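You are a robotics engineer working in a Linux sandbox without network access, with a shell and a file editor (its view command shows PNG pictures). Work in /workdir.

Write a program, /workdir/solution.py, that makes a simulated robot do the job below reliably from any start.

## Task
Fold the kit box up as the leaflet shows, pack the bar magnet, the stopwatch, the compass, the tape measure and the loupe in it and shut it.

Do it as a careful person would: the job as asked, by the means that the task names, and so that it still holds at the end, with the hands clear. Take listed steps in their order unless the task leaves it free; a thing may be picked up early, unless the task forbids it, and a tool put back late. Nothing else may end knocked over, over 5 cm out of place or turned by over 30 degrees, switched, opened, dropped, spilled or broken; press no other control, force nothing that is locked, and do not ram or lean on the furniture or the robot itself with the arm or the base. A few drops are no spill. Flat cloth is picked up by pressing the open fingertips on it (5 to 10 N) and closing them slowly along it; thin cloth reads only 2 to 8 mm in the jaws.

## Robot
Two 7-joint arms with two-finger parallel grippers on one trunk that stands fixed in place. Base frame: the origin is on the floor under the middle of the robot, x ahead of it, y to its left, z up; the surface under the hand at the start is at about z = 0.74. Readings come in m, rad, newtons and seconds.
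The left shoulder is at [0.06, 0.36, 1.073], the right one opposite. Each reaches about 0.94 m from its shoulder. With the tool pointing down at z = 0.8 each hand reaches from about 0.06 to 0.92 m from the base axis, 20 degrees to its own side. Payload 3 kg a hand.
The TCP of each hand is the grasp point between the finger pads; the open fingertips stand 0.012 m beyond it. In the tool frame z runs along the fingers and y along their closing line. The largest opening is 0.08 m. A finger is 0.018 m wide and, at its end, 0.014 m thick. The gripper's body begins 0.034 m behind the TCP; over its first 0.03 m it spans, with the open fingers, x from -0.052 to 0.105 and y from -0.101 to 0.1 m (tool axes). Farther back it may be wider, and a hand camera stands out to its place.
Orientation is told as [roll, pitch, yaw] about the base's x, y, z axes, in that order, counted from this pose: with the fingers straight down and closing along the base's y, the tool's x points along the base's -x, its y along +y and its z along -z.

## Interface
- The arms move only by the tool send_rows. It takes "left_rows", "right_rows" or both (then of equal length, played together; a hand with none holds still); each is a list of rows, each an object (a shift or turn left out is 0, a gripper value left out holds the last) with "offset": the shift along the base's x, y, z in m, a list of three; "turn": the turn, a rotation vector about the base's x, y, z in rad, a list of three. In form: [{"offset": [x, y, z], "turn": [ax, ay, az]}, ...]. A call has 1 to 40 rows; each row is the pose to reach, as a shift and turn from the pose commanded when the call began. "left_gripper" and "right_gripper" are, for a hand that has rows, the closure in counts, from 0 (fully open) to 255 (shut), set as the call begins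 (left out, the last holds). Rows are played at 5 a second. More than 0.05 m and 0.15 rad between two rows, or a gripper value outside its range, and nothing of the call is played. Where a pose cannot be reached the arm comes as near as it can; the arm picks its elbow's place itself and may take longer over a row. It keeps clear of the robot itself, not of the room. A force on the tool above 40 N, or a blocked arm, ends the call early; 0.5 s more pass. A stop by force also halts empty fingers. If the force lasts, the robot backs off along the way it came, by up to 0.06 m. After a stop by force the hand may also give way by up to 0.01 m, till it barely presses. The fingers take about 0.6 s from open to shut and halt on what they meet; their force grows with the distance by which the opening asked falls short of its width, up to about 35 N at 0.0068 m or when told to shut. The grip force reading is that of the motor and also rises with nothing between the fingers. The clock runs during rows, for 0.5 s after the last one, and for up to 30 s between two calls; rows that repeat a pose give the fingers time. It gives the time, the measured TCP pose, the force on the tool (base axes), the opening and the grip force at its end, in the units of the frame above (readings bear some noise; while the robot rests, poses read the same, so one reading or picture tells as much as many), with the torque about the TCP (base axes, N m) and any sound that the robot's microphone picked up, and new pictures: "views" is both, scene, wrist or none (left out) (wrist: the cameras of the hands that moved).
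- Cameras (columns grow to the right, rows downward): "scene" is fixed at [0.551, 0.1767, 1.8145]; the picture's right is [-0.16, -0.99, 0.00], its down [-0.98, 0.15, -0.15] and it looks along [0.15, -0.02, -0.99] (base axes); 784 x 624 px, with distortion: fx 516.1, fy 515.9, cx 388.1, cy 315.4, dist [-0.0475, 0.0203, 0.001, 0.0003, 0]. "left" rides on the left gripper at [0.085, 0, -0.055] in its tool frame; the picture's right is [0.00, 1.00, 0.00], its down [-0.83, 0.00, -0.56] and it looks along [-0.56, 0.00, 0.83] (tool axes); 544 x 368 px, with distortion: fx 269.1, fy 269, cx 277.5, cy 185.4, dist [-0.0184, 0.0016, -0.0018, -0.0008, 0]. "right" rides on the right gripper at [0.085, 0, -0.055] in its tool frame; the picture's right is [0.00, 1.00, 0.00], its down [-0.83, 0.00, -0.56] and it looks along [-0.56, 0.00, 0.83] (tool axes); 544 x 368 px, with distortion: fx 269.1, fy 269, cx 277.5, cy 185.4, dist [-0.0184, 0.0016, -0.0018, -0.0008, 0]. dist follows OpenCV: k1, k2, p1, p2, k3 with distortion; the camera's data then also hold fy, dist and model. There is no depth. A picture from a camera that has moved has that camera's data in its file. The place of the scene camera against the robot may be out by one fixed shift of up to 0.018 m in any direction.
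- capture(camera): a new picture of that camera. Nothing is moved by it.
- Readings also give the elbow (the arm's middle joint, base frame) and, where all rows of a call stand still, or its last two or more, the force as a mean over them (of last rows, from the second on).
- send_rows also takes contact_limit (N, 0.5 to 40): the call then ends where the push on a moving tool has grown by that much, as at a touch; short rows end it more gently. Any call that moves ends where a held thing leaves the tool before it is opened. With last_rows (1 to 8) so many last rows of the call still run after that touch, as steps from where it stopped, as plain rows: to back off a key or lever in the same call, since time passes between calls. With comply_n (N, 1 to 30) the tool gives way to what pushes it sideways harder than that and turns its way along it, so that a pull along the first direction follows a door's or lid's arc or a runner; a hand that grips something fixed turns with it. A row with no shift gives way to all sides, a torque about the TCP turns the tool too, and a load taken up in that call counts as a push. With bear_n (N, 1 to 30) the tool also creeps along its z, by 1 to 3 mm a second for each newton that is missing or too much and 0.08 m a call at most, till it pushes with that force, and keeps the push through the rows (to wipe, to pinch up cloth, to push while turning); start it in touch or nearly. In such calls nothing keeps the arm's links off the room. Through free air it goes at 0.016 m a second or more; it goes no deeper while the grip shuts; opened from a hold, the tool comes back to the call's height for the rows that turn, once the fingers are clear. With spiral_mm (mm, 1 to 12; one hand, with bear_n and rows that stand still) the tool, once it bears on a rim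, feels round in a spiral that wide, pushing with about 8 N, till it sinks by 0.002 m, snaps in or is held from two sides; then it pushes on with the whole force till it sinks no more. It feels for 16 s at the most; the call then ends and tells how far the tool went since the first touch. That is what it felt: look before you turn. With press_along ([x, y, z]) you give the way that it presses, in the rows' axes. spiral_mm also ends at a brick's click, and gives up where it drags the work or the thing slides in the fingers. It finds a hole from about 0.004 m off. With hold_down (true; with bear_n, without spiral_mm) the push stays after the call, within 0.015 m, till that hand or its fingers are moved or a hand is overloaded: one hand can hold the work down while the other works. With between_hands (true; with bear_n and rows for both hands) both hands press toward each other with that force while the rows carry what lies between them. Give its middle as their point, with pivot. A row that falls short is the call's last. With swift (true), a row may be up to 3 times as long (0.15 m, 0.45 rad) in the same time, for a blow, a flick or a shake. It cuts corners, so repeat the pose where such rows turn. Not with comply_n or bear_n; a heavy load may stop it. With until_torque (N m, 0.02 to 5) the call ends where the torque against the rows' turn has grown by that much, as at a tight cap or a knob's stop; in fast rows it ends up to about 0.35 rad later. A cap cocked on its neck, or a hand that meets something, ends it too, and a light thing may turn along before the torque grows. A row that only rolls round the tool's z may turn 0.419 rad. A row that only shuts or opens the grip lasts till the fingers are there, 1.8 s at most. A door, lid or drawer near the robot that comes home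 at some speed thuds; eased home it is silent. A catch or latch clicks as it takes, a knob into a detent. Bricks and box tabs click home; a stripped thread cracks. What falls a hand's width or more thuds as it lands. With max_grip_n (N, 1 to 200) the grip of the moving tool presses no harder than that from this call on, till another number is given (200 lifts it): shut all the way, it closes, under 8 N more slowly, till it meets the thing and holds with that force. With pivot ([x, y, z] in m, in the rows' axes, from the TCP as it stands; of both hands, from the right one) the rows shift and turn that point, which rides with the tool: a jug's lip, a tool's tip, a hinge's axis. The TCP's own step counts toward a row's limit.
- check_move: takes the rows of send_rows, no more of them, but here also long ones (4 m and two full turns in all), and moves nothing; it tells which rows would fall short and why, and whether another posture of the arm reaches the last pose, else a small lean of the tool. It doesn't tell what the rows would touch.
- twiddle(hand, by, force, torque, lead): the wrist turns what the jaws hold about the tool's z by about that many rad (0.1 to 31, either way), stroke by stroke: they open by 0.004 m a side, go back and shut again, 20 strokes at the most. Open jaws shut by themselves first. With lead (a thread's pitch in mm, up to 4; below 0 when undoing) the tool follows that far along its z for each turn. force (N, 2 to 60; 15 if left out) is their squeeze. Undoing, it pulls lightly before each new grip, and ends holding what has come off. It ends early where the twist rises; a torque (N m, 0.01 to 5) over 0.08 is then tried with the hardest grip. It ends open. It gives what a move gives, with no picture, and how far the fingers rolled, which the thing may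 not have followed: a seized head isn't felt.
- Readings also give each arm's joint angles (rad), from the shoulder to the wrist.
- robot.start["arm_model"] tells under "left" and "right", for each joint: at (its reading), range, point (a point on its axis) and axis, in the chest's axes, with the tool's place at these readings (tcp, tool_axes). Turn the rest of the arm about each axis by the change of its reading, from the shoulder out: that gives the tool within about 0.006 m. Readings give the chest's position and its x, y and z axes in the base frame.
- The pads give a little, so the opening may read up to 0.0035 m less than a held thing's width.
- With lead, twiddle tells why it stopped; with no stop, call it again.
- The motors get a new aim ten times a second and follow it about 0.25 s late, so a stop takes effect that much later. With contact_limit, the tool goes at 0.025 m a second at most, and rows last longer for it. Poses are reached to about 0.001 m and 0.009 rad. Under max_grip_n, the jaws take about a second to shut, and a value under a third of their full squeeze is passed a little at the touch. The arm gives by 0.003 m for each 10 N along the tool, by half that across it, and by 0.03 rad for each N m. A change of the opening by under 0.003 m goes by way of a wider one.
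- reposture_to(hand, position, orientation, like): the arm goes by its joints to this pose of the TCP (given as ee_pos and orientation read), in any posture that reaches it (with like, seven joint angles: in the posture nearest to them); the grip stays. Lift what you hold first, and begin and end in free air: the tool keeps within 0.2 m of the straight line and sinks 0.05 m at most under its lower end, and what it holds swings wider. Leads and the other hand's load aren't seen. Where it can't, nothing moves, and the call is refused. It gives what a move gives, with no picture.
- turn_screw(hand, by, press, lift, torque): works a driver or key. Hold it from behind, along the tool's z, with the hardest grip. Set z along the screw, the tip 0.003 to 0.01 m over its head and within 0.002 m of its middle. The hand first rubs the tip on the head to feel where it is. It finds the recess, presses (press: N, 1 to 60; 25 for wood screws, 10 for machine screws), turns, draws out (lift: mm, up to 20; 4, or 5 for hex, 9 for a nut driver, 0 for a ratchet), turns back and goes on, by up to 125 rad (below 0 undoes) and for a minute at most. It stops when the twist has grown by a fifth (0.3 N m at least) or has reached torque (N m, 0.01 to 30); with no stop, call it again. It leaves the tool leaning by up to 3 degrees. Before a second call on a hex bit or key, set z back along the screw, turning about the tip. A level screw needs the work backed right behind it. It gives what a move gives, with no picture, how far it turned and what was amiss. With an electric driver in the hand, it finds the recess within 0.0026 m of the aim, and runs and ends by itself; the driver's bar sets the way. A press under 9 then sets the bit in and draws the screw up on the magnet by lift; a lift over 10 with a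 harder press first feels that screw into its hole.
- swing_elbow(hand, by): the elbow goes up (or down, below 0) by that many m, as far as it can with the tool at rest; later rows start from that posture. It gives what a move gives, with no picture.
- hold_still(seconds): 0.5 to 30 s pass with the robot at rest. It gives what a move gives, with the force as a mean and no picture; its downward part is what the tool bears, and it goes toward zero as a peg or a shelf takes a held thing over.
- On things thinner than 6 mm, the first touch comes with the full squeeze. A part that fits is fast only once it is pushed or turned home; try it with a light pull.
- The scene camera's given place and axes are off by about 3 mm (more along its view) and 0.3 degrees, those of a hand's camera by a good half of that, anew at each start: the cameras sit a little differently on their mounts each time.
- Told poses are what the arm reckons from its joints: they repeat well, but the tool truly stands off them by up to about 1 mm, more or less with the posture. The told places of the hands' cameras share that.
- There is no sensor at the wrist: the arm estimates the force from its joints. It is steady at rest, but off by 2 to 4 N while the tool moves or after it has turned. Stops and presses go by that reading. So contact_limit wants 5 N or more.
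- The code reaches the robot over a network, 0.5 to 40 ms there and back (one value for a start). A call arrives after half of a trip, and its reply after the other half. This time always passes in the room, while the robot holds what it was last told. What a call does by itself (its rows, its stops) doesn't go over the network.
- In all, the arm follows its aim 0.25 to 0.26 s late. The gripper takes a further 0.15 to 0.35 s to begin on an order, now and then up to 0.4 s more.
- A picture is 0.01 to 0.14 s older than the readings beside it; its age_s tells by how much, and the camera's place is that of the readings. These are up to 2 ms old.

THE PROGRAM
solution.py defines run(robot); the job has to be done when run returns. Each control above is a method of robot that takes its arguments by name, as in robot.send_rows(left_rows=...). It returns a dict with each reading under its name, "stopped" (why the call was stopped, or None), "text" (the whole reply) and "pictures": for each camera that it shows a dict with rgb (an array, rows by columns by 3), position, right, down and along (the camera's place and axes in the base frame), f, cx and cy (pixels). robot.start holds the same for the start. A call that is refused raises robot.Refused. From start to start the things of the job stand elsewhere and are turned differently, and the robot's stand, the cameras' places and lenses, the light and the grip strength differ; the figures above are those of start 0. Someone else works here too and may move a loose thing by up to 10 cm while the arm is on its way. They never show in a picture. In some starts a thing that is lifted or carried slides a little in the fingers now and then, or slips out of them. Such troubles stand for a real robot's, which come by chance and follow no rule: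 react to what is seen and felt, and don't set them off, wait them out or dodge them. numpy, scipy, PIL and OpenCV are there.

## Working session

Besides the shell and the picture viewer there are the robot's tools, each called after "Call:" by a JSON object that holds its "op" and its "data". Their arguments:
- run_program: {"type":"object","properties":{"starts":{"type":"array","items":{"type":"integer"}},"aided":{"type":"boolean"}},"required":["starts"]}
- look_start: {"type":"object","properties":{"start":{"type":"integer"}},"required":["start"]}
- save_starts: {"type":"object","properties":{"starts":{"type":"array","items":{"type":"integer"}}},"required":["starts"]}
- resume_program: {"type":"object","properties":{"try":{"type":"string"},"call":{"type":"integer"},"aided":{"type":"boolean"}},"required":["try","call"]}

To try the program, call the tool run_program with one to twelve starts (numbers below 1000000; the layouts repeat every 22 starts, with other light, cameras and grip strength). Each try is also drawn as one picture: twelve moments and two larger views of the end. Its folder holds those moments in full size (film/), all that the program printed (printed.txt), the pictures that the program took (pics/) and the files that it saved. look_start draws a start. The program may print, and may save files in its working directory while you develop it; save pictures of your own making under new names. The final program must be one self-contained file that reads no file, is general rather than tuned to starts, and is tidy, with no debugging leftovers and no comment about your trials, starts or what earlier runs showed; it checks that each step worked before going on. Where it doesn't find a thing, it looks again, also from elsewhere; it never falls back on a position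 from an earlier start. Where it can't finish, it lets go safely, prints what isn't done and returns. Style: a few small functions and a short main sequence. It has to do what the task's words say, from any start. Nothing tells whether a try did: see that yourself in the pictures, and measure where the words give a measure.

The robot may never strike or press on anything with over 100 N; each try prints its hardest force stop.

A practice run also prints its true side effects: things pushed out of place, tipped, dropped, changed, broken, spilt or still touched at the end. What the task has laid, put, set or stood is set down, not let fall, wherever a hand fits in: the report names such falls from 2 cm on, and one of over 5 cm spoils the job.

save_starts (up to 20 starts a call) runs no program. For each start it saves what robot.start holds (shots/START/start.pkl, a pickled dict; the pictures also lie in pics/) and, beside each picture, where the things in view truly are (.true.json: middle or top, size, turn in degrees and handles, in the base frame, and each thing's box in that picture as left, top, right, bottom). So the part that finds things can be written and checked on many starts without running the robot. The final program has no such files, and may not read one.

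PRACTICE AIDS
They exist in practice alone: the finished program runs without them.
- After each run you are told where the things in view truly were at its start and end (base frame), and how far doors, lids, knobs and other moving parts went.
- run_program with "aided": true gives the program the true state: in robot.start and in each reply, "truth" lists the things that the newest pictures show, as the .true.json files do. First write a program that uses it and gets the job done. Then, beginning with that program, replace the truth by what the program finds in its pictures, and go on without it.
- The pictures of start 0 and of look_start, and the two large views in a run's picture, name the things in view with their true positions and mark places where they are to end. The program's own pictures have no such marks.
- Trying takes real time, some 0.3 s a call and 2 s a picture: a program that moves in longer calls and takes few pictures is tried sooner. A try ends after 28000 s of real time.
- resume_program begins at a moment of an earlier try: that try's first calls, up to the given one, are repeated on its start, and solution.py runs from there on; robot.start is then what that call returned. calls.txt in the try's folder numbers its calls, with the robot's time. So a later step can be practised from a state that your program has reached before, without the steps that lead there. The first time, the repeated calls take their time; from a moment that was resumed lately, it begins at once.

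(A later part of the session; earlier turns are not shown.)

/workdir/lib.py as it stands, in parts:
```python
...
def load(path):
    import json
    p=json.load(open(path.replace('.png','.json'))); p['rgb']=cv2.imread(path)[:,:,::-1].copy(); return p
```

View /workdir/tmp/a.png

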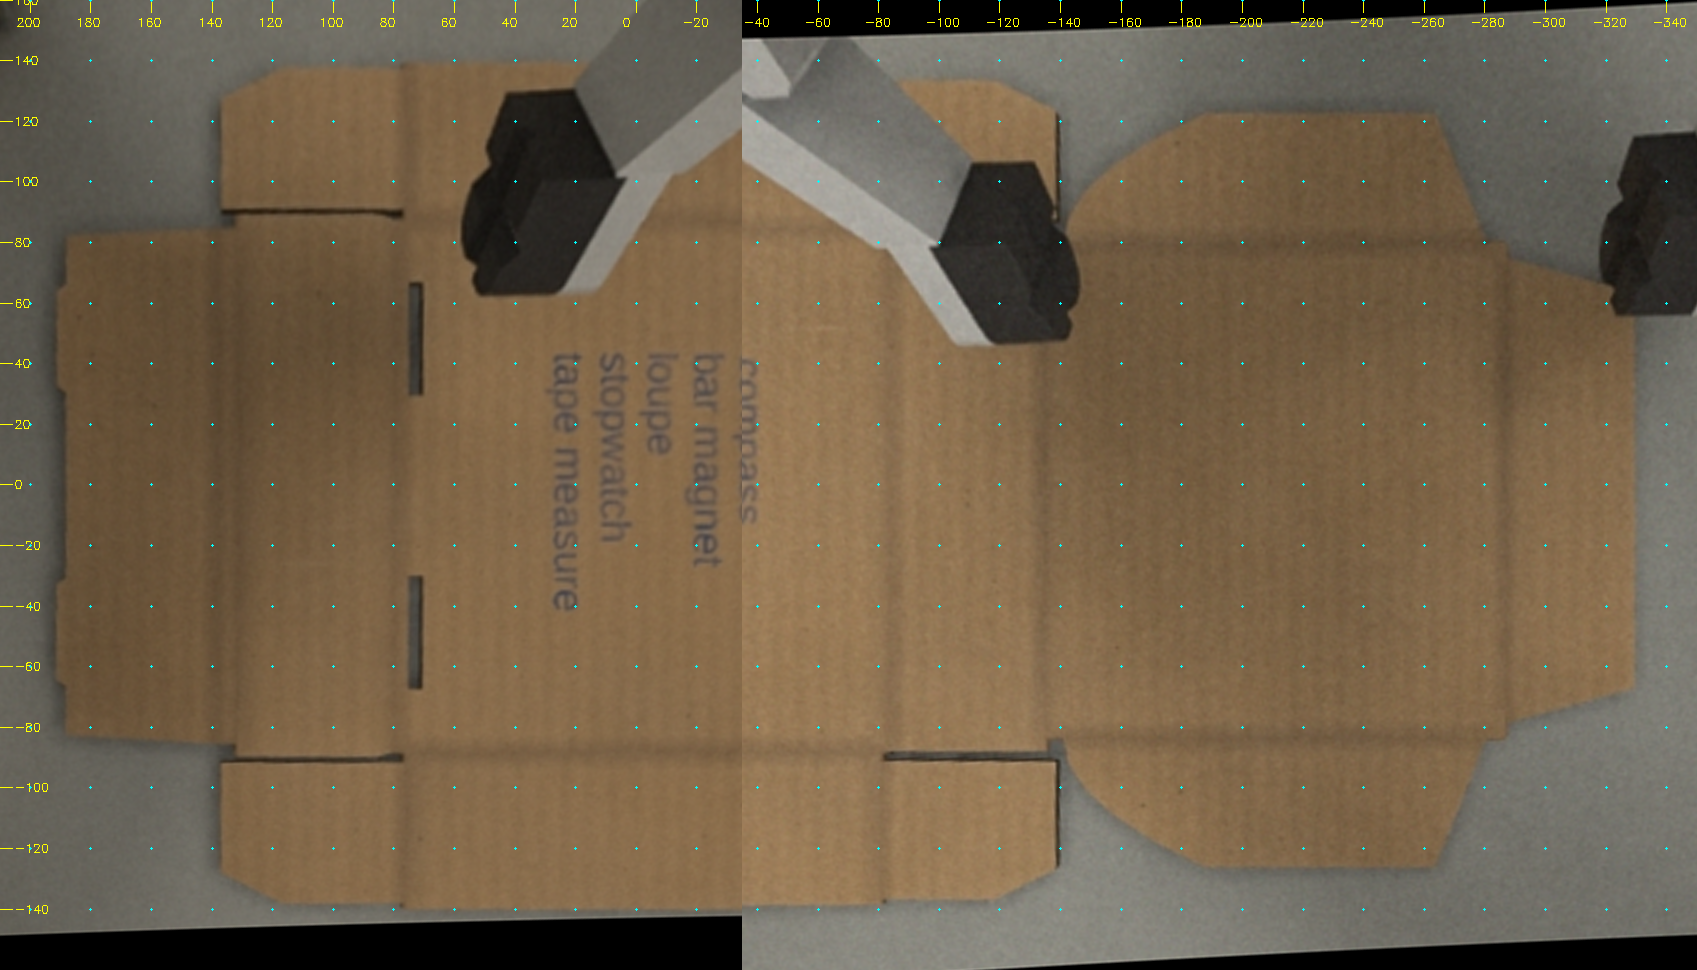

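```bash
cd /workdir; python3 -c "
import json,numpy as np,collections,glob
acc=collections.defaultdict(list)
for s in range(22):
    T={}
    for c in ('scene','left','right'):
        for t in json.load(open(f'shots/{s}/pics/000_{c}.true.json'))['things']: T[t['name']]=t
    b=T['kit box']; c=np.array(b['centre'])
    far=T.get('kit box lid flap') or T.get('kit box lid')
    if far is None: yaw=np.radians(b['yaw']-180)
    else:
        d=c-np.array(far['pivot']); yaw=np.arctan2(-d[0],d[1])
    R=np.array([[np.cos(yaw),np.sin(yaw),0],[-np.sin(yaw),np.cos(yaw),0],[0,0,1]])
    for n,t in T.items():
        if 'pivot' in t:
            acc[n].append(np.r_[R@(np.array(t['pivot'])-c),R@(np.array(t['centre'])-c),R@(np.array(t.get('handles',[t['centre']])[0])-c),t['shut_open']])
        elif n=='kit box inside': acc[n].append(R@(np.array(t['top'])-c))
np.set_printoptions(suppress=True,precision=1,linewidth=200)
for n,v in acc.items():
    m=np.mean(v,0); m[:9]*=1000; print(n,len(v),m)
names=set()
for f in glob.glob('shots/*/pics/*.true.json'):
    for t in json.load(open(f))['things']: names.add(t['name'])
print(names)
"
python3 -c "
import cv2,numpy as np
ims=[cv2.imread(f'/workdir/shots/{s}/pics/000_scene.png') for s in range(6,22)]
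sub=[cv2.resize(i,(470,374),interpolation=cv2.INTER_AREA) for i in ims]
cv2.imwrite('/workdir/tmp/a.png',np.vstack([np.hstack(sub[4*k:4*k+4]) for k in range(4)]))
"
```

```text
kit box inside 22 [-0.2 -1.8  2. ]
kit box right lid wing 21 [ -82.1 -209.4    0.  -101.7 -212.8    0.  -117.1 -224.4    0.    90.     0. ]
kit box lid flap 18 [  -0.  -285.6    0.    -0.1 -306.8    0.    -0.  -320.6    0.    90.     0. ]
kit box lid 21 [  -0.1 -132.8    0.    -0.1 -209.4    0.    -0.1 -209.4    0.    90.     0. ]
kit box right back ear 21 [-112.9  -78.3    0.  -112.1 -106.9    0.  -108.  -128.7    0.    90.     0. ]
kit box left lid wing 10 [  82.  -209.4    0.   101.7 -212.6    0.   116.9 -224.5    0.    90.     0. ]
kit box back wall 17 [  -0.1  -81.6    0.1   -0.1 -107.4    0.    -0.1 -107.4    0.    90.     0. ]
kit box right front ear 22 [-112.9   78.1    0.  -112.3  107.4    0.  -107.9  130.     0.    90.     0. ]
kit box left back ear 5 [ 112.8  -78.5    0.2  112.  -107.     0.2  101.7 -129.     0.2   90.     0. ]
kit box inner wall 19 [ -0.2 139.3   0.   -0.2 164.5   0.   -0.2 181.7   0.   90.    0. ]
kit box right side 12 [ -86.6   -0.1    0.  -112.4   -0.4    0.  -112.4   -0.4    0.    90.     0. ]
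kit box wall top 14 [ -0.4 132.5   0.   -0.3 136.1   0.   -0.3 136.1   0.   90.    0. ]
kit box front wall 10 [ -0.4  81.4   0.   -0.3 107.3   0.   -0.3 107.3   0.   90.    0. ]
kit box left front ear 4 [112.5  78.3   0.  111.6 107.6   0.  101.3 130.    0.   90.    0. ]
{'compass', 'loupe', 'kit box front wall', 'kit box inside', 'kit box right back ear', 'kit box inner wall', 'kit box right front ear', 'kit box lid flap', 'tape measure', 'kit box lid', 'kit box left lid wing', 'kit box right side', 'kit box right lid wing', 'kit box left front ear', 'kit box', 'kit box wall top', 'stopwatch', 'bar magnet', 'kit box left back ear', 'kit box back wall'}
```

View /workdir/tmp/a.png

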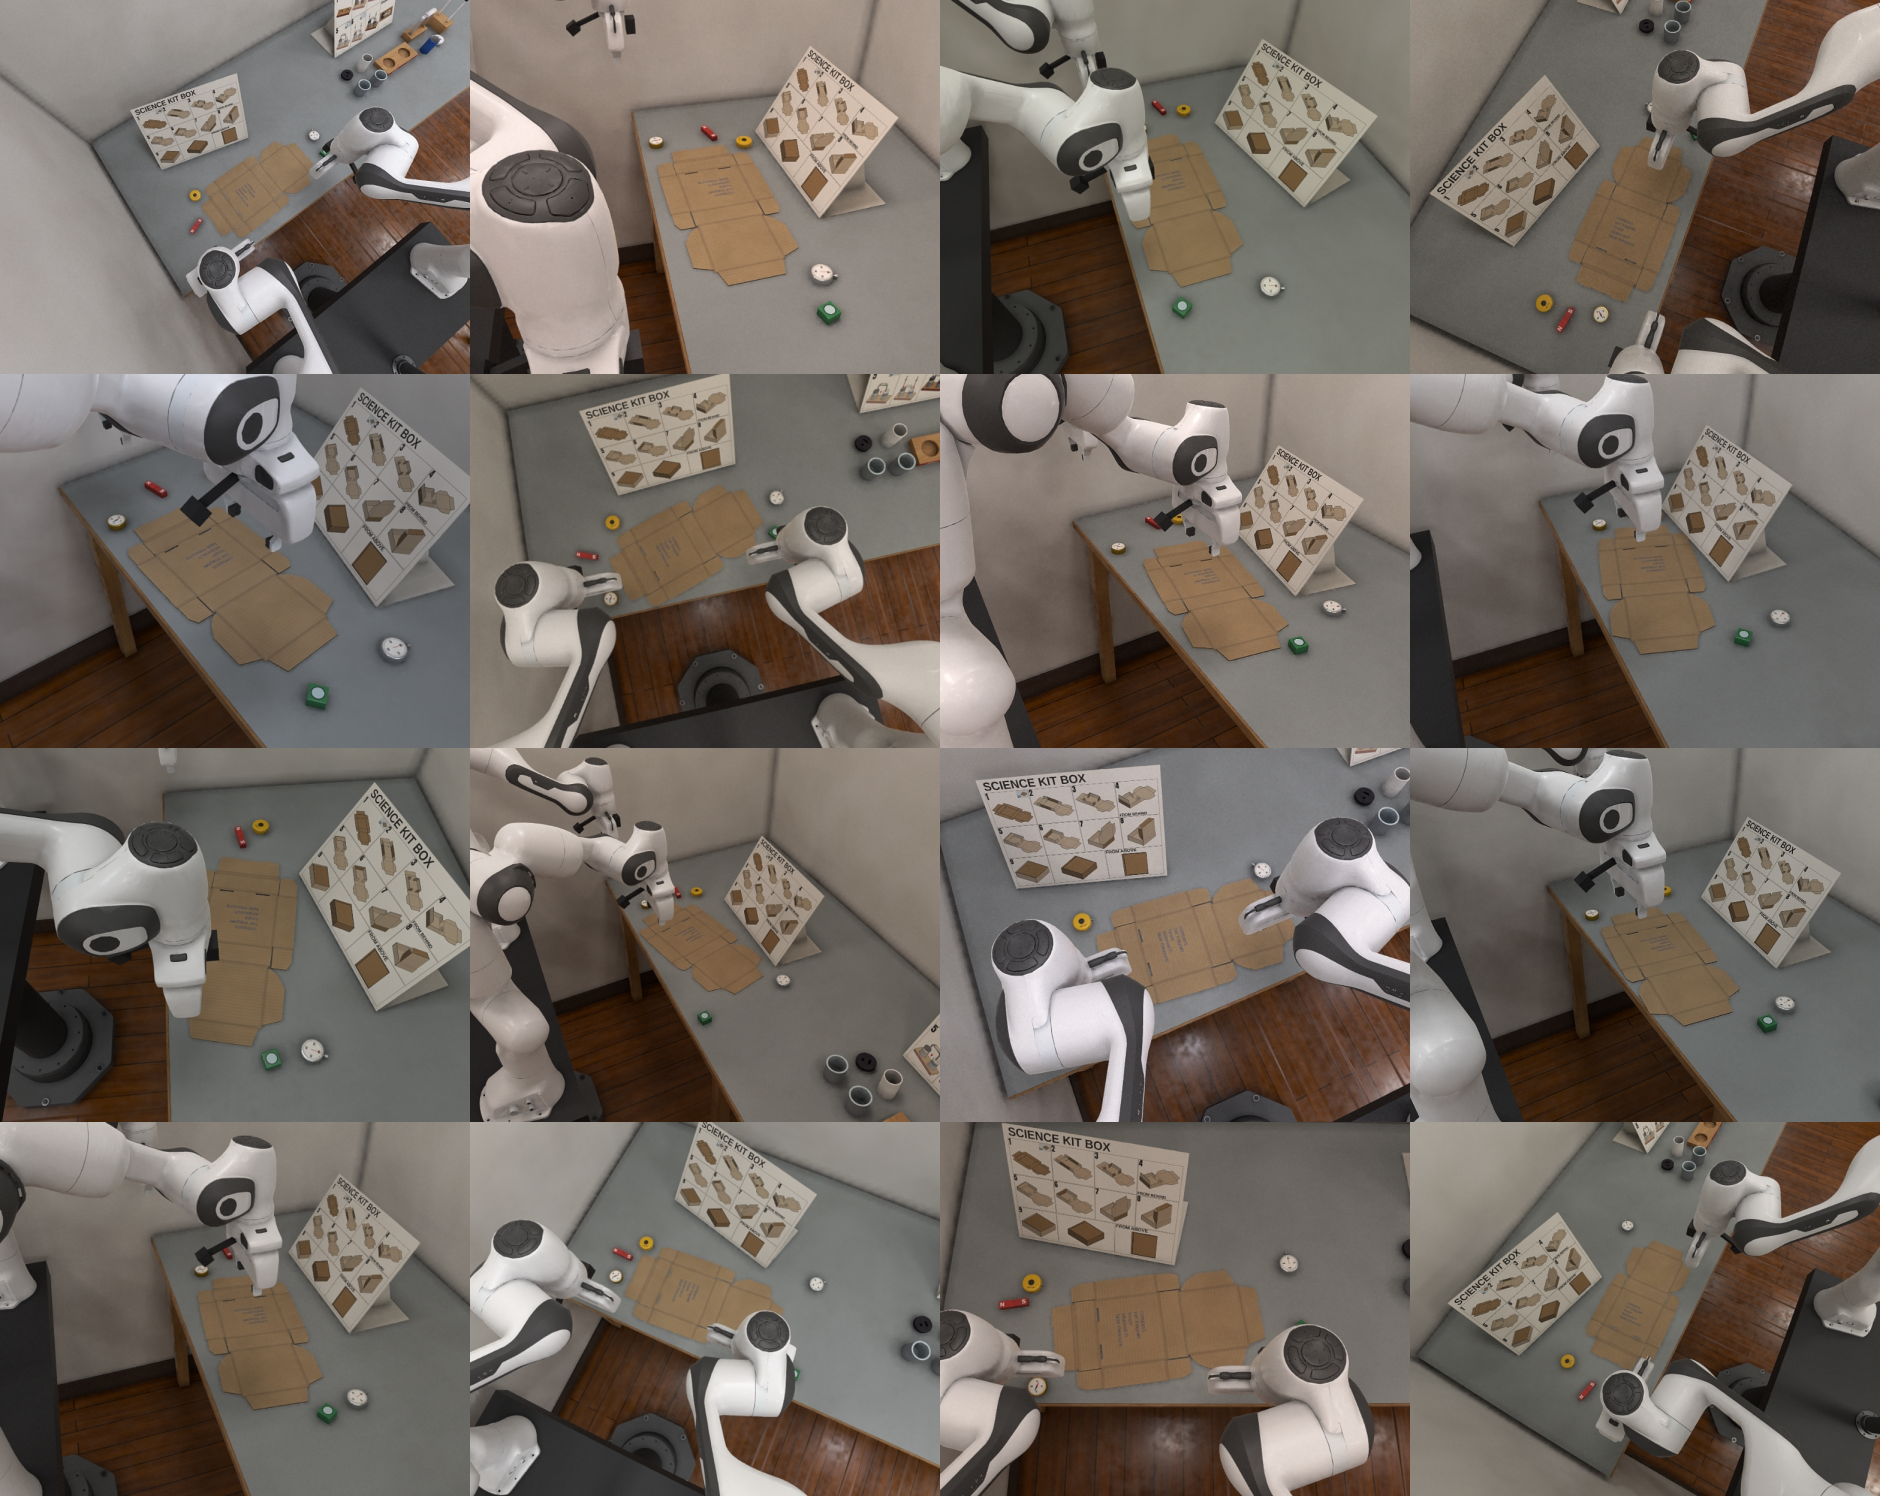

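```bash
cd /workdir
python3 -c "import mujoco" 2>&1 | tail -1
cat > dev.py <<'EOF'
import numpy as np, cv2
from scipy.spatial.transform import Rotation as Rot
np.set_printoptions(precision=1, suppress=True, linewidth=200)
R0 = np.diag([-1., 1., -1.])
TABLE=0.74
HANDS=('left','right')
def ori2R(o): return Rot.from_euler('xyz', o).as_matrix() @ R0
def rot(axis,deg):
    a=np.array({'x':(1,0,0),'y':(0,1,0),'z':(0,0,1)}[axis] if isinstance(axis,str) else axis,float)
    return Rot.from_rotvec(a/np.linalg.norm(a)*np.radians(deg)).as_matrix()
def tool(yaw=0,rx=0,ry=0):
    """down, turned by yaw; then tipped: rx>0 points the fingers to +Y, ry>0 points them to -X"""
    return rot('y',ry)@rot('x',rx)@rot('z',yaw)@R0
SHORT={'kit box right side':'nS','kit box left side':'fS','kit box right front ear':'nFE','kit box left front ear':'fFE','kit box right back ear':'nBE','kit box left back ear':'fBE','kit box front wall':'FW','kit box wall top':'WT','kit box inner wall':'IW','kit box back wall':'BW','kit box lid':'LID','kit box right lid wing':'nW','kit box left lid wing':'fW','kit box lid flap':'FL'}
class Rig:
    """poses: (fingertip point in box frame mm, tool axes in box frame)"""
    def __init__(s, robot):
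        s.r=robot; s.last=robot.start; s.cmd={}; s.dirty={}; s.n=0
        for h in HANDS: s.sync(h)
        s.o=np.array([0.7,0.05,TABLE]); s.B=np.eye(3); s.T={}
    def sync(s,h):
        s.cmd[h]=(np.array(s.last[h+'_ee_pos'],float),ori2R(s.last[h+'_orientation']))
    def world(s,pose):
        p,R=pose; R=s.B@R
        return s.o+s.B@np.array(p,float)/1000-0.012*R[:,2],R
    def local(s,p,R): return s.B.T@(p+0.012*R[:,2]-s.o)*1000,s.B.T@R
    def tip(s,h): return s.local(np.array(s.last[h+'_ee_pos']),ori2R(s.last[h+'_orientation']))[0]
    def aim(s,h): return s.local(*s.cmd[h])
    def force(s,h): return s.B.T@np.array(s.last[h+'_wrist_force'])
    def move(s,left=None,right=None,step=40,astep=7.5,say=None,**kw):
        paths={h:[s.cmd[h]]+[s.world(q) for q in (P if isinstance(P,list) else [P])] for h,P in (('left',left),('right',right)) if P is not None}
        L=max(len(P) for P in paths.values())
        for P in paths.values(): P+= [P[-1]]*(L-len(P))
        seq={h:[] for h in paths}
        for i in range(1,L):
            rv={h:Rot.from_matrix(P[i][1]@P[i-1][1].T).as_rotvec() for h,P in paths.items()}
            n=max(1,max(int(np.ceil(max(np.linalg.norm(P[i][0]-P[i-1][0])*1000/step,np.degrees(np.linalg.norm(rv[h]))/astep)-1e-6)) for h,P in paths.items()))
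            for h,P in paths.items():
                for k in range(1,n+1): seq[h].append((P[i-1][0]+(P[i][0]-P[i-1][0])*k/n,Rot.from_rotvec(rv[h]*k/n).as_matrix()@P[i-1][1]))
        N=len(next(iter(seq.values())))
        if 'press_along' in kw: kw['press_along']=list(s.B@np.array(kw['press_along'],float))
        for a in range(0,N,40):
            rows={h+'_rows':[{'offset':[float(v) for v in p-s.cmd[h][0]],'turn':[float(v) for v in Rot.from_matrix(R@s.cmd[h][1].T).as_rotvec()]} for p,R in q[a:a+40]] for h,q in seq.items()}
            o=s.last=s.r.send_rows(**rows,**kw); s.n+=1
            odd=[l for l in o['text'].split('\n') if not l.startswith(('time','left_','right_','chest','left joints','right joints','stops so far','truth'))]
            bad=o['stopped'] or any('reach' in l or 'short' in l for l in odd)
            for h,q in seq.items():
                if bad or 'bear_n' in kw or 'comply_n' in kw: s.sync(h); s.dirty[h]=not o['stopped']
                elif s.dirty.get(h) and np.linalg.norm(s.force(h))<3: s.sync(h); s.dirty[h]=False
                else: s.cmd[h]=q[a:a+40][-1]
            if odd: print('  !',s.n,say,[l[:230] for l in odd])
            if bad: break
        if say: s.say(say,list(paths))
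        return not bad
    def say(s,say,hands=HANDS):
        print(f"{s.n} {say}:",' | '.join(f"{h[0]} {s.tip(h)} F{s.force(h)} g{s.last[h+'_finger_gap']*1000:.1f}" for h in hands))
    def truth(s,cams=('scene',),set_frame=False,say=''):
        T={}
        for c in cams:
            o=s.r.capture(camera=c) if c else s.last; s.n+=bool(c)
            tr=o.get('truth') or []
            for t in (tr['things'] if isinstance(tr,dict) else tr): T[t['name']]=t
        s.T=T; b=T.get('kit box')
        if b:
            yaw=b['yaw']%360-180
            far=T.get('kit box back wall'); 
            for n in ('kit box lid flap','kit box lid'):
                if n in T and abs(T[n]['pivot'][2]-0.741)<0.004 and abs(T[n]['now'])<10:
                    d=np.array(b['centre'])-T[n]['pivot']; yaw=np.degrees(np.arctan2(-d[0],d[1])); break
            if set_frame: s.o=np.array([b['centre'][0],b['centre'][1],TABLE]); s.B=rot('z',yaw)
            print(f"   T {say} box {b['centre']} yaw {yaw:.1f} tilt {b['tilt']}",' '.join(f"{v}={T[k]['now']:.0f}" for k,v in SHORT.items() if k in T))
        return T
EOF
cat > e1.py <<'EOF'
def run(robot):
    g=Rig(robot); g.truth((None,),True)
    RH=tool(90,rx=20)
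    g.move(right=((0,-60,60),RH),right_gripper=0,say='over')
    g.move(right=((0,-60,12),RH),say='near')
    g.move(right=((0,-60,-3),RH),contact_limit=6,say='touch')
    g.move(right=[g.aim('right')]*3,bear_n=8,press_along=(0,0,-1),say='bear')
    p,R=g.aim('right')
    g.move(right=(p+(-70,0,0),R),step=10,bear_n=8,press_along=(0,0,-1),say='drag')
    g.truth(set_frame=True)
    g.move(right=[g.aim('right')]*3,bear_n=15,press_along=(0,0,-1),hold_down=True,say='hold')
    LH=tool(0)
    g.move(left=((-160,50,60),LH),left_gripper=255,say='over')
    g.move(left=((-160,50,8),LH),say='near')
    g.move(left=((-160,50,-4),LH),contact_limit=5,say='table')
    z=g.tip('left')[2]+0.5
    g.move(left=((-158,50,z),LH),say='up')
    g.move(left=((-140,50,z),LH),contact_limit=5,step=2,say='edge')
    g.truth(('scene','left'))
    p,R=g.aim('left')
    g.move(left=[(p,R)]*3,bear_n=6,press_along=(1,0,0),say='bear')
    for k in range(3):
        p,R=g.aim('left')
        g.move(left=(p+(0,0,8),R),step=1.5,bear_n=6,press_along=(1,0,0),say='lift')
        g.truth(('scene','left'))
    g.say('end')
EOF
cat dev.py e1.py > solution.py
```

```text
(no output)
```

Call:
{"op": "run_program", "data": {"starts": [0], "aided": true}}

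```text
start 0: the program ran to its end; ended at 22 s after 24 calls; force stops 0; side effects: kit box is still touched; picture: runs/005_start0/film.png
truly, at the start (base frame, m): kit box middle [0.732, 0.029, 0.741], turned 177.0 degrees; bar magnet middle [0.75, 0.37, 0.748], turned -79.0 degrees; kit box inside top [0.732, 0.027, 0.743], turned 177.0 degrees; stopwatch middle [0.815, -0.362, 0.748], turned -69.0 degrees; compass middle [0.585, 0.304, 0.748], turned -109.0 degrees; tape measure middle [0.905, 0.254, 0.749], turned -109.0 degrees; loupe middle [0.684, -0.37, 0.751], turned -77.0 degrees; kit box right lid wing middle [0.62, -0.179, 0.741], turned to 0.0 degrees (shut 90.0, open 0.0); kit box lid flap middle [0.717, -0.278, 0.741], turned to 0.0 degrees (shut 90.0, open 0.0); kit box lid middle [0.722, -0.18, 0.741], turned to 0.0 degrees (shut 90.0, open 0.0); kit box right back ear middle [0.615, -0.073, 0.741], turned to 0.0 degrees (shut 90.0, open 0.0); kit box left lid wing middle [0.824, -0.188, 0.741], turned to 0.0 degrees (shut 90.0, open 0.0); kit box back wall middle [0.727, -0.078, 0.741], turned to -0.0 degrees (shut 90.0, open 0.0); kit box right front ear middle [0.625, 0.142, 0.741], turned to -0.0 degrees (shut 90.0, open 0.0); kit box left back ear middle [0.839, -0.083, 0.741], turned to 0.0 degrees (shut 90.0, open 0.0); kit box inner wall middle [0.74, 0.193, 0.741], turned to -0.0 degrees (shut 90.0, open 0.0)
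truly, at the end (base frame, m): kit box middle [0.678, 0.031, 0.741], turned 176.0 degrees; bar magnet middle [0.75, 0.37, 0.748], turned -79.0 degrees; kit box inside top [0.678, 0.03, 0.743], turned 176.0 degrees; stopwatch middle [0.815, -0.362, 0.748], turned -69.0 degrees; compass middle [0.585, 0.304, 0.748], turned -109.0 degrees; tape measure middle [0.905, 0.254, 0.749], turned -109.0 degrees; loupe middle [0.684, -0.37, 0.751], turned -77.0 degrees; kit box back wall middle [0.671, -0.076, 0.741], turned to 0.1 degrees (shut 90.0, open 0.0); kit box right side middle [0.566, 0.038, 0.742], turned to 0.3 degrees (shut 90.0, open 0.0); kit box right front ear middle [0.573, 0.146, 0.742], turned to -0.0 degrees (shut 90.0, open 0.0); kit box right back ear middle [0.559, -0.068, 0.742], turned to 0.1 degrees (shut 90.0, open 0.0); kit box left back ear middle [0.783, -0.082, 0.742], turned to 0.2 degrees (shut 90.0, open 0.0); kit box left side middle [0.79, 0.024, 0.742], turned to 0.2 degrees (shut 90.0, open 0.0); kit box front wall middle [0.685, 0.138, 0.742], turned to 0.1 degrees (shut 90.0, open 0.0); kit box lid middle [0.665, -0.178, 0.742], turned to -0.1 degrees (shut 90.0, open 0.0); kit box wall top middle [0.686, 0.167, 0.742], turned to -0.0 degrees (shut 90.0, open 0.0)
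truly, parts that move: kit box right lid wing turns from 90 (shut) to 0 (open) degrees: 0 at the start, 0 to 0 on the way, 0 at the end; kit box lid flap turns from 90 (shut) to 0 (open) degrees: 0 at the start, 0 to 0 on the way, 0 at the end; kit box lid turns from 90 (shut) to 0 (open) degrees: 0 at the start, -0.1 to 0 on the way, -0.1 at the end; kit box right back ear turns from 90 (shut) to 0 (open) degrees: 0 at the start, 0 to 0.1 on the way, 0.1 at the end; kit box left lid wing turns from 90 (shut) to 0 (open) degrees: 0 at the start, 0 to 0 on the way, 0 at the end; kit box back wall turns from 90 (shut) to 0 (open) degrees: -0 at the start, -0 to 0.1 on the way, 0.1 at the end; kit box right front ear turns from 90 (shut) to 0 (open) degrees: -0 at the start, -0 to -0 on the way, -0 at the end; kit box left back ear turns from 90 (shut) to 0 (open) degrees: 0 at the start, 0 to 0.2 on the way, 0.2 at the end
   T  box [0.732, 0.029, 0.741] yaw -2.6 tilt 0 nFE=-0 nBE=0 fBE=0 IW=-0 BW=-0 LID=0 nW=0 fW=0 FL=0
1 over: r [  0.4 -59.8  60.4] F[ 3.5 -1.8  2.1] g79.9
2 near: r [  0.5 -59.7  13. ] F[ 5.4 -1.3  3. ] g79.9
  ! 3 touch ["stopped in row 1 (right hand): the force on the tool changed by as much as was asked; the commanded pose now lies on the row's line, as far along as the tool got"]
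3 touch: r [  0.6 -59.5   6. ] F[ 0.   0.  -0.5] g79.9
4 bear: r [  0.9 -59.3   5.8] F[-0.4  1.2  7.5] g79.9
5 drag: r [-67.  -60.2   5.9] F[ 2.9 -1.6  6.8] g79.7
   T  box [0.677, 0.031, 0.741] yaw -3.5 tilt 0 nS=0 fS=0 nBE=0 fBE=0 FW=0 BW=0 LID=-0 nW=0 fW=0
7 hold: r [-11.1 -59.8   5.7] F[-0.  -2.6 15. ] g79.7
8 over: l [-160.2   49.3   59.7] F[-1.8 -0.6 -0.1] g0.0
9 near: l [-159.9   50.2    8. ] F[-0.8  0.4  0.4] g0.0
  ! 10 table ["stopped in row 1 (left hand): the force on the tool changed by as much as was asked; the commanded pose now lies on the row's line, as far along as the tool got"]
10 table: l [-160.7   50.5    1.3] F[-0.8 -0.8  0.6] g0.0
11 up: l [-157.4   48.9    1.5] F[-1.  -0.3 -0.6] g0.0
  ! 12 edge ["stopped in row 5 (left hand): the force on the tool changed by as much as was asked; the commanded pose now lies on the row's line, as far along as the tool got"]
12 edge: l [-151.2   49.     1.7] F[1.3 0.1 0.6] g0.0
   T  box [0.677, 0.031, 0.741] yaw -3.5 tilt 0 nS=0 fS=0 nFE=-0 nBE=0 fBE=0 FW=0 WT=-0 BW=0 LID=-0
15 bear: l [-146.    49.2    1.8] F[-4.   0.2  2.2] g0.0
16 lift: l [-144.8   49.2    7.9] F[-4.3 -0.3 -0.3] g0.0
   T  box [0.678, 0.031, 0.741] yaw -3.9 tilt 0 nS=6 fS=0 nFE=-0 nBE=0 fBE=0 FW=0 WT=-0 BW=0 LID=-0
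19 lift: l [-137.8   49.3   17.4] F[1.  0.7 0.9] g0.0
   T  box [0.678, 0.031, 0.741] yaw -3.9 tilt 0 nS=0 fS=0 nFE=-0 nBE=0 fBE=0 FW=0 WT=-0 BW=0 LID=-0
22 lift: l [-124.2   49.    25.3] F[ 0.9 -0.1  0.6] g0.0
   T  box [0.678, 0.031, 0.741] yaw -3.9 tilt 0 nS=0 fS=0 nFE=-0 nBE=0 fBE=0 FW=0 WT=-0 BW=0 LID=-0
24 end: l [-124.2   49.    25.3] F[ 0.9 -0.1  0.6] g0.0 | r [-10.3 -59.6   5.8] F[ 0.2 -2.2 15.8] g79.7
```

```bash
cd /workdir; cat > e1.py <<'EOF'
def run(robot):
    g=Rig(robot); g.truth(set_frame=True)
    LH=tool(-90,ry=-5)
    ax=LH[:,1]*np.sign(LH[0,1])   # closing line toward +X
    def at(x,z): return (np.array([x,50,z])+40*ax,LH)   # outer pad's tip edge at (x,z)
    g.move(left=at(-146,60),left_gripper=0,say='over')
    g.move(left=at(-146,8),say='near')
    g.move(left=at(-146,-4),contact_limit=5,say='table')
    z=(g.tip('left')-40*ax)[2]; print('z',z)
    g.move(left=at(-143,z),say='up')
    p,R=g.aim('left')
    g.move(left=[(p,R)]*5,bear_n=6,press_along=(1,0,0),say='bear')
    print(g.tip('left')-40*ax)
    for k in range(4):
        p,R=g.aim('left')
        g.move(left=(p+(0,0,8),R),step=1.5,bear_n=5,press_along=(1,0,0),say='lift')
        print(g.tip('left')-40*ax)
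        g.truth(('scene','left'))
    g.say('end')
EOF
cat dev.py e1.py > solution.py
```

```text
(no output)
```

Call:
{"op": "resume_program", "data": {"try": "runs/005_start0", "call": 7, "aided": true}}

```text
start 0: the program ran to its end; ended at 24 s after 18 calls; force stops 0; side effects: kit box is still touched; picture: runs/006_start0/film.png
truly, at the start (base frame, m): kit box middle [0.732, 0.029, 0.741], turned 177.0 degrees; bar magnet middle [0.75, 0.37, 0.748], turned -79.0 degrees; kit box inside top [0.732, 0.027, 0.743], turned 177.0 degrees; stopwatch middle [0.815, -0.362, 0.748], turned -69.0 degrees; compass middle [0.585, 0.304, 0.748], turned -109.0 degrees; tape measure middle [0.905, 0.254, 0.749], turned -109.0 degrees; loupe middle [0.684, -0.37, 0.751], turned -77.0 degrees; kit box right lid wing middle [0.62, -0.179, 0.741], turned to 0.0 degrees (shut 90.0, open 0.0); kit box lid flap middle [0.717, -0.278, 0.741], turned to 0.0 degrees (shut 90.0, open 0.0); kit box lid middle [0.722, -0.18, 0.741], turned to 0.0 degrees (shut 90.0, open 0.0); kit box right back ear middle [0.615, -0.073, 0.741], turned to 0.0 degrees (shut 90.0, open 0.0); kit box left lid wing middle [0.824, -0.188, 0.741], turned to 0.0 degrees (shut 90.0, open 0.0); kit box back wall middle [0.727, -0.078, 0.741], turned to -0.0 degrees (shut 90.0, open 0.0); kit box right front ear middle [0.625, 0.142, 0.741], turned to -0.0 degrees (shut 90.0, open 0.0); kit box left back ear middle [0.839, -0.083, 0.741], turned to 0.0 degrees (shut 90.0, open 0.0); kit box inner wall middle [0.74, 0.193, 0.741], turned to -0.0 degrees (shut 90.0, open 0.0)
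truly, at the end (base frame, m): kit box middle [0.677, 0.031, 0.741], turned 177.0 degrees; bar magnet middle [0.75, 0.37, 0.748], turned -79.0 degrees; kit box inside top [0.677, 0.03, 0.743], turned 177.0 degrees; stopwatch middle [0.815, -0.362, 0.748], turned -69.0 degrees; compass middle [0.585, 0.304, 0.748], turned -109.0 degrees; tape measure middle [0.905, 0.254, 0.749], turned -109.0 degrees; loupe middle [0.684, -0.37, 0.751], turned -77.0 degrees; kit box back wall middle [0.671, -0.076, 0.741], turned to 0.1 degrees (shut 90.0, open 0.0); kit box right side middle [0.565, 0.038, 0.742], turned to 1.0 degrees (shut 90.0, open 0.0); kit box right front ear middle [0.571, 0.145, 0.742], turned to -0.0 degrees (shut 90.0, open 0.0); kit box front wall middle [0.683, 0.139, 0.742], turned to 0.1 degrees (shut 90.0, open 0.0); kit box right back ear middle [0.559, -0.069, 0.742], turned to 0.1 degrees (shut 90.0, open 0.0); kit box wall top middle [0.685, 0.167, 0.742], turned to -0.0 degrees (shut 90.0, open 0.0); kit box left back ear middle [0.783, -0.082, 0.742], turned to 0.2 degrees (shut 90.0, open 0.0); kit box inner wall middle [0.687, 0.196, 0.742], turned to -0.0 degrees (shut 90.0, open 0.0); kit box left side middle [0.789, 0.025, 0.742], turned to 0.2 degrees (shut 90.0, open 0.0)
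truly, parts that move: kit box right lid wing turns from 90 (shut) to 0 (open) degrees: 0 at the start, 0 to 0 on the way, 0 at the end; kit box lid flap turns from 90 (shut) to 0 (open) degrees: 0 at the start, 0 to 0 on the way, 0 at the end; kit box lid turns from 90 (shut) to 0 (open) degrees: 0 at the start, -0.1 to 0 on the way, -0.1 at the end; kit box right back ear turns from 90 (shut) to 0 (open) degrees: 0 at the start, 0 to 0.1 on the way, 0.1 at the end; kit box left lid wing turns from 90 (shut) to 0 (open) degrees: 0 at the start, 0 to 0 on the way, 0 at the end; kit box back wall turns from 90 (shut) to 0 (open) degrees: -0 at the start, -0 to 0.1 on the way, 0.1 at the end; kit box right front ear turns from 90 (shut) to 0 (open) degrees: -0 at the start, -0 to -0 on the way, -0 at the end; kit box left back ear turns from 90 (shut) to 0 (open) degrees: 0 at the start, 0 to 0.2 on the way, 0.2 at the end
   T  box [0.677, 0.031, 0.741] yaw -3.5 tilt 0 nS=0 fS=0 nBE=0 fBE=0 FW=0 BW=0 LID=-0 nW=0 fW=0
2 over: l [-105.7   49.4   63.2] F[-3.5 -1.7  5.1] g79.9
3 near: l [-105.9   49.9   11.2] F[-4.2 -3.2  5.5] g79.9
  ! 4 table ["stopped in row 1 (left hand): the force on the tool changed by as much as was asked; the commanded pose now lies on the row's line, as far along as the tool got"]
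4 table: l [-106.4   50.4    5.7] F[ 1.   0.3 -0.9] g79.9
z 2.2561053177497596
5 up: l [-102.1   49.5    6.1] F[-0.3 -0.4 -0.7] g79.9
6 bear: l [-97.5  49.5   5.8] F[-0.5  0.3  2. ] g79.9
[-137.4   49.5    2.4]
7 lift: l [-91.3  49.3  13.7] F[ 0.2 -0.5 -0.9] g79.9
[-131.2   49.3   10.2]
   T  box [0.677, 0.031, 0.741] yaw -3.5 tilt 0 nS=1 fS=0 nFE=-0 nBE=0 fBE=0 FW=0 WT=-0 BW=0 LID=-0
10 lift: l [-80.4  49.3  21.9] F[ 0.9  0.1 -1. ] g79.9
[-120.3   49.3   18.4]
   T  box [0.677, 0.031, 0.741] yaw -3.0 tilt 0 nS=1 fS=0 nFE=-0 nBE=0 fBE=0 FW=0 WT=-0 IW=0 BW=0
13 lift: l [-70.   49.2  29.1] F[ 0.7  0.3 -1.2] g79.9
[-109.9   49.2   25.6]
   T  box [0.677, 0.031, 0.741] yaw -3.0 tilt 0 nS=1 fS=0 nFE=-0 nBE=0 fBE=0 FW=0 WT=-0 IW=-0 BW=0
16 lift: l [-59.3  49.6  37.9] F[ 1.1 -0.  -1.8] g79.9
[-99.2  49.6  34.4]
   T  box [0.677, 0.031, 0.741] yaw -3.0 tilt 0 nS=1 fS=0 nFE=-0 nBE=0 fBE=0 FW=0 WT=-0 IW=-0 BW=0
18 end: l [-59.3  49.6  37.9] F[ 1.1 -0.  -1.8] g79.9 | r [-10.9 -59.7   5.7] F[-0.9 -2.6 15.7] g79.7
```

```bash
cd /workdir; cat > e1.py <<'EOF'
def run(robot):
    g=Rig(robot); g.truth(set_frame=True)
    LH=tool(-90,ry=-4)
    ax=LH[:,1]*np.sign(LH[0,1])   # closing line toward +X
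    def at(x,z): return (np.array([x,50,z])+40*ax,LH)   # outer pad's tip edge at (x,z)
    g.move(left=at(-146,60),left_gripper=0)
    g.move(left=at(-146,8))
    g.move(left=at(-146,-4),contact_limit=5,say='table')
    z=(g.aim('left')[0]-40*ax)[2]; print('z',z)
    g.move(left=at(-143,z))
    g.move(left=at(-133,z),contact_limit=6,step=1,say='edge')
    x=(g.aim('left')[0]-40*ax)[0]; print('x',x)
    g.move(left=[at(x+1,z)]*3,say='press')
    def arc(a): a=np.radians(a); return at(x+1+51.6*(1-np.cos(a)),z+51.6*np.sin(a))
    for a0,a1 in ((0,10),(10,20),(20,40),(40,60)):
        g.move(left=[arc(a) for a in np.linspace(a0,a1,6)[1:]],say='lift')
        g.truth(('scene','left'))
    g.move(left=at(-160,60),say='off')
    g.truth(('scene','left'))
    robot.hold_still(seconds=20)
    g.truth(('scene','left'))
EOF
cat dev.py e1.py > solution.py
```

```text
(no output)
```

Call:
{"op": "resume_program", "data": {"try": "runs/005_start0", "call": 7, "aided": true}}

```text
start 0: the program ran to its end; ended at 47 s after 25 calls; force stops 0; side effects: kit box is still touched; picture: runs/007_start0/film.png
truly, at the start (base frame, m): kit box middle [0.732, 0.029, 0.741], turned 177.0 degrees; bar magnet middle [0.75, 0.37, 0.748], turned -79.0 degrees; kit box inside top [0.732, 0.027, 0.743], turned 177.0 degrees; stopwatch middle [0.815, -0.362, 0.748], turned -69.0 degrees; compass middle [0.585, 0.304, 0.748], turned -109.0 degrees; tape measure middle [0.905, 0.254, 0.749], turned -109.0 degrees; loupe middle [0.684, -0.37, 0.751], turned -77.0 degrees; kit box right lid wing middle [0.62, -0.179, 0.741], turned to 0.0 degrees (shut 90.0, open 0.0); kit box lid flap middle [0.717, -0.278, 0.741], turned to 0.0 degrees (shut 90.0, open 0.0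); kit box lid middle [0.722, -0.18, 0.741], turned to 0.0 degrees (shut 90.0, open 0.0); kit box right back ear middle [0.615, -0.073, 0.741], turned to 0.0 degrees (shut 90.0, open 0.0); kit box left lid wing middle [0.824, -0.188, 0.741], turned to 0.0 degrees (shut 90.0, open 0.0); kit box back wall middle [0.727, -0.078, 0.741], turned to -0.0 degrees (shut 90.0, open 0.0); kit box right front ear middle [0.625, 0.142, 0.741], turned to -0.0 degrees (shut 90.0, open 0.0); kit box left back ear middle [0.839, -0.083, 0.741], turned to 0.0 degrees (shut 90.0, open 0.0); kit box inner wall middle [0.74, 0.193, 0.741], turned to -0.0 degrees (shut 90.0, open 0.0)
truly, at the end (base frame, m): kit box middle [0.677, 0.031, 0.741], turned 177.0 degrees; bar magnet middle [0.75, 0.37, 0.748], turned -79.0 degrees; kit box inside top [0.677, 0.03, 0.743], turned 177.0 degrees; stopwatch middle [0.815, -0.362, 0.748], turned -69.0 degrees; compass middle [0.585, 0.304, 0.748], turned -109.0 degrees; tape measure middle [0.905, 0.254, 0.749], turned -109.0 degrees; loupe middle [0.684, -0.37, 0.751], turned -77.0 degrees; kit box back wall middle [0.671, -0.076, 0.741], turned to 0.1 degrees (shut 90.0, open 0.0); kit box right side middle [0.565, 0.038, 0.742], turned to 1.4 degrees (shut 90.0, open 0.0); kit box right front ear middle [0.571, 0.145, 0.742], turned to -0.0 degrees (shut 90.0, open 0.0); kit box right back ear middle [0.559, -0.069, 0.742], turned to 0.1 degrees (shut 90.0, open 0.0); kit box left back ear middle [0.783, -0.082, 0.742], turned to 0.2 degrees (shut 90.0, open 0.0); kit box left side middle [0.789, 0.025, 0.742], turned to 0.2 degrees (shut 90.0, open 0.0); kit box lid middle [0.665, -0.177, 0.742], turned to -0.1 degrees (shut 90.0, open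 0.0); kit box front wall middle [0.683, 0.139, 0.742], turned to 0.1 degrees (shut 90.0, open 0.0); kit box wall top middle [0.685, 0.167, 0.742], turned to -0.0 degrees (shut 90.0, open 0.0)
truly, parts that move: kit box right lid wing turns from 90 (shut) to 0 (open) degrees: 0 at the start, 0 to 0 on the way, 0 at the end; kit box lid flap turns from 90 (shut) to 0 (open) degrees: 0 at the start, 0 to 0 on the way, 0 at the end; kit box lid turns from 90 (shut) to 0 (open) degrees: 0 at the start, -0.1 to 0 on the way, -0.1 at the end; kit box right back ear turns from 90 (shut) to 0 (open) degrees: 0 at the start, 0 to 0.1 on the way, 0.1 at the end; kit box left lid wing turns from 90 (shut) to 0 (open) degrees: 0 at the start, 0 to 0 on the way, 0 at the end; kit box back wall turns from 90 (shut) to 0 (open) degrees: -0 at the start, -0 to 0.1 on the way, 0.1 at the end; kit box right front ear turns from 90 (shut) to 0 (open) degrees: -0 at the start, -0 to -0 on the way, -0 at the end; kit box left back ear turns from 90 (shut) to 0 (open) degrees: 0 at the start, 0 to 0.2 on the way, 0.2 at the end
   T  box [0.677, 0.031, 0.741] yaw -3.5 tilt 0 nS=0 fS=0 nBE=0 fBE=0 FW=0 BW=0 LID=-0 nW=0 fW=0
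  ! 4 table ["stopped in row 1 (left hand): the force on the tool changed by as much as was asked; the commanded pose now lies on the row's line, as far along as the tool got"]
4 table: l [-105.7   50.     4.8] F[ 1.  -0.2 -0.1] g79.9
z 2.0374743611946355
  ! 6 edge ["stopped in row 10 (left hand): the force on the tool changed by as much as was asked; the commanded pose now lies on the row's line, as far along as the tool got"]
6 edge: l [-97.1  49.7   5. ] F[0.4 0.2 0.1] g79.9
x -136.95334610116961
7 press: l [-96.9  49.9   4.8] F[-0.8 -1.6  1.8] g79.9
8 lift: l [-94.6  50.2  13.6] F[1.3 1.2 0.2] g79.9
   T  box [0.677, 0.031, 0.741] yaw -3.5 tilt 0 nS=2 fS=0 nFE=-0 nBE=0 fBE=0 FW=0 WT=-0 BW=0 LID=-0
11 lift: l [-93.   49.9  22.3] F[ 0.4  0.4 -0.4] g79.9
   T  box [0.677, 0.031, 0.741] yaw -3.5 tilt 0 nS=2 fS=0 nFE=-0 nBE=0 fBE=0 FW=0 WT=-0 BW=0 LID=-0
14 lift: l [-84.3  50.8  38.1] F[ 1.   0.8 -1.2] g79.9
   T  box [0.677, 0.031, 0.741] yaw -3.5 tilt 0 nS=2 fS=0 nFE=-0 nBE=0 fBE=0 FW=0 WT=-0 BW=0 LID=-0
17 lift: l [-70.   50.2  49.6] F[0.9 0.3 0.5] g79.9
   T  box [0.677, 0.031, 0.741] yaw -3.5 tilt 0 nS=2 fS=0 nFE=-0 nBE=0 fBE=0 FW=0 WT=-0 BW=0 LID=-0
20 off: l [-120.3   50.7   62.9] F[ 2.5  0.4 -1.1] g79.9
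   T  box [0.677, 0.031, 0.741] yaw -3.5 tilt 0 nS=2 fS=0 nFE=-0 nBE=0 fBE=0 FW=0 WT=-0 BW=0 LID=-0
   T  box [0.677, 0.031, 0.741] yaw -3.5 tilt 0 nS=1 fS=0 nFE=-0 nBE=0 fBE=0 FW=0 WT=-0 BW=0 LID=-0
```

```bash
cd /workdir; cat > e1.py <<'EOF'
def run(robot):
    g=Rig(robot); g.truth(set_frame=True)
    for tilt,bias,bear in ((4,2.5,0),(4,4,0),(4,0,8),(10,3,0)):
        print('--',tilt,bias,bear)
        LH=tool(-90,ry=-tilt)
        ax=LH[:,1]*np.sign(LH[0,1])   # closing line toward +X
        def at(x,z): return (np.array([x,50,z])+40*ax,LH)   # outer pad's tip edge at (x,z)
        g.move(left=at(-146,40),left_gripper=0)
        g.move(left=at(-146,8))
        g.move(left=at(-146,-4),contact_limit=5)
        z=(g.aim('left')[0]-40*ax)[2]-0.5; print('z',z)
        x=-137
        g.move(left=[at(x-3,z)]+[at(x+bias,z)]*3,say='press')
        def arc(a): a=np.radians(a); return at(x+bias+51.6*(1-np.cos(a)),z+51.6*np.sin(a))
        if bear:
            g.move(left=[at(x,z)]*10,bear_n=bear,press_along=(1,0,0),say='bear')
            p,R=g.aim('left')
            g.move(left=(p+(0,0,15),R),step=1.5,bear_n=bear,press_along=(1,0,0),say='lift')
        else: g.move(left=[arc(a) for a in np.linspace(0,18,9)[1:]],say='lift')
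        g.truth(('scene',))
        p,R=g.aim('left')
        g.move(left=(p+(-15,0,0),R)); g.truth(('scene',),True)
EOF
cat dev.py e1.py > solution.py
```

```text
(no output)
```

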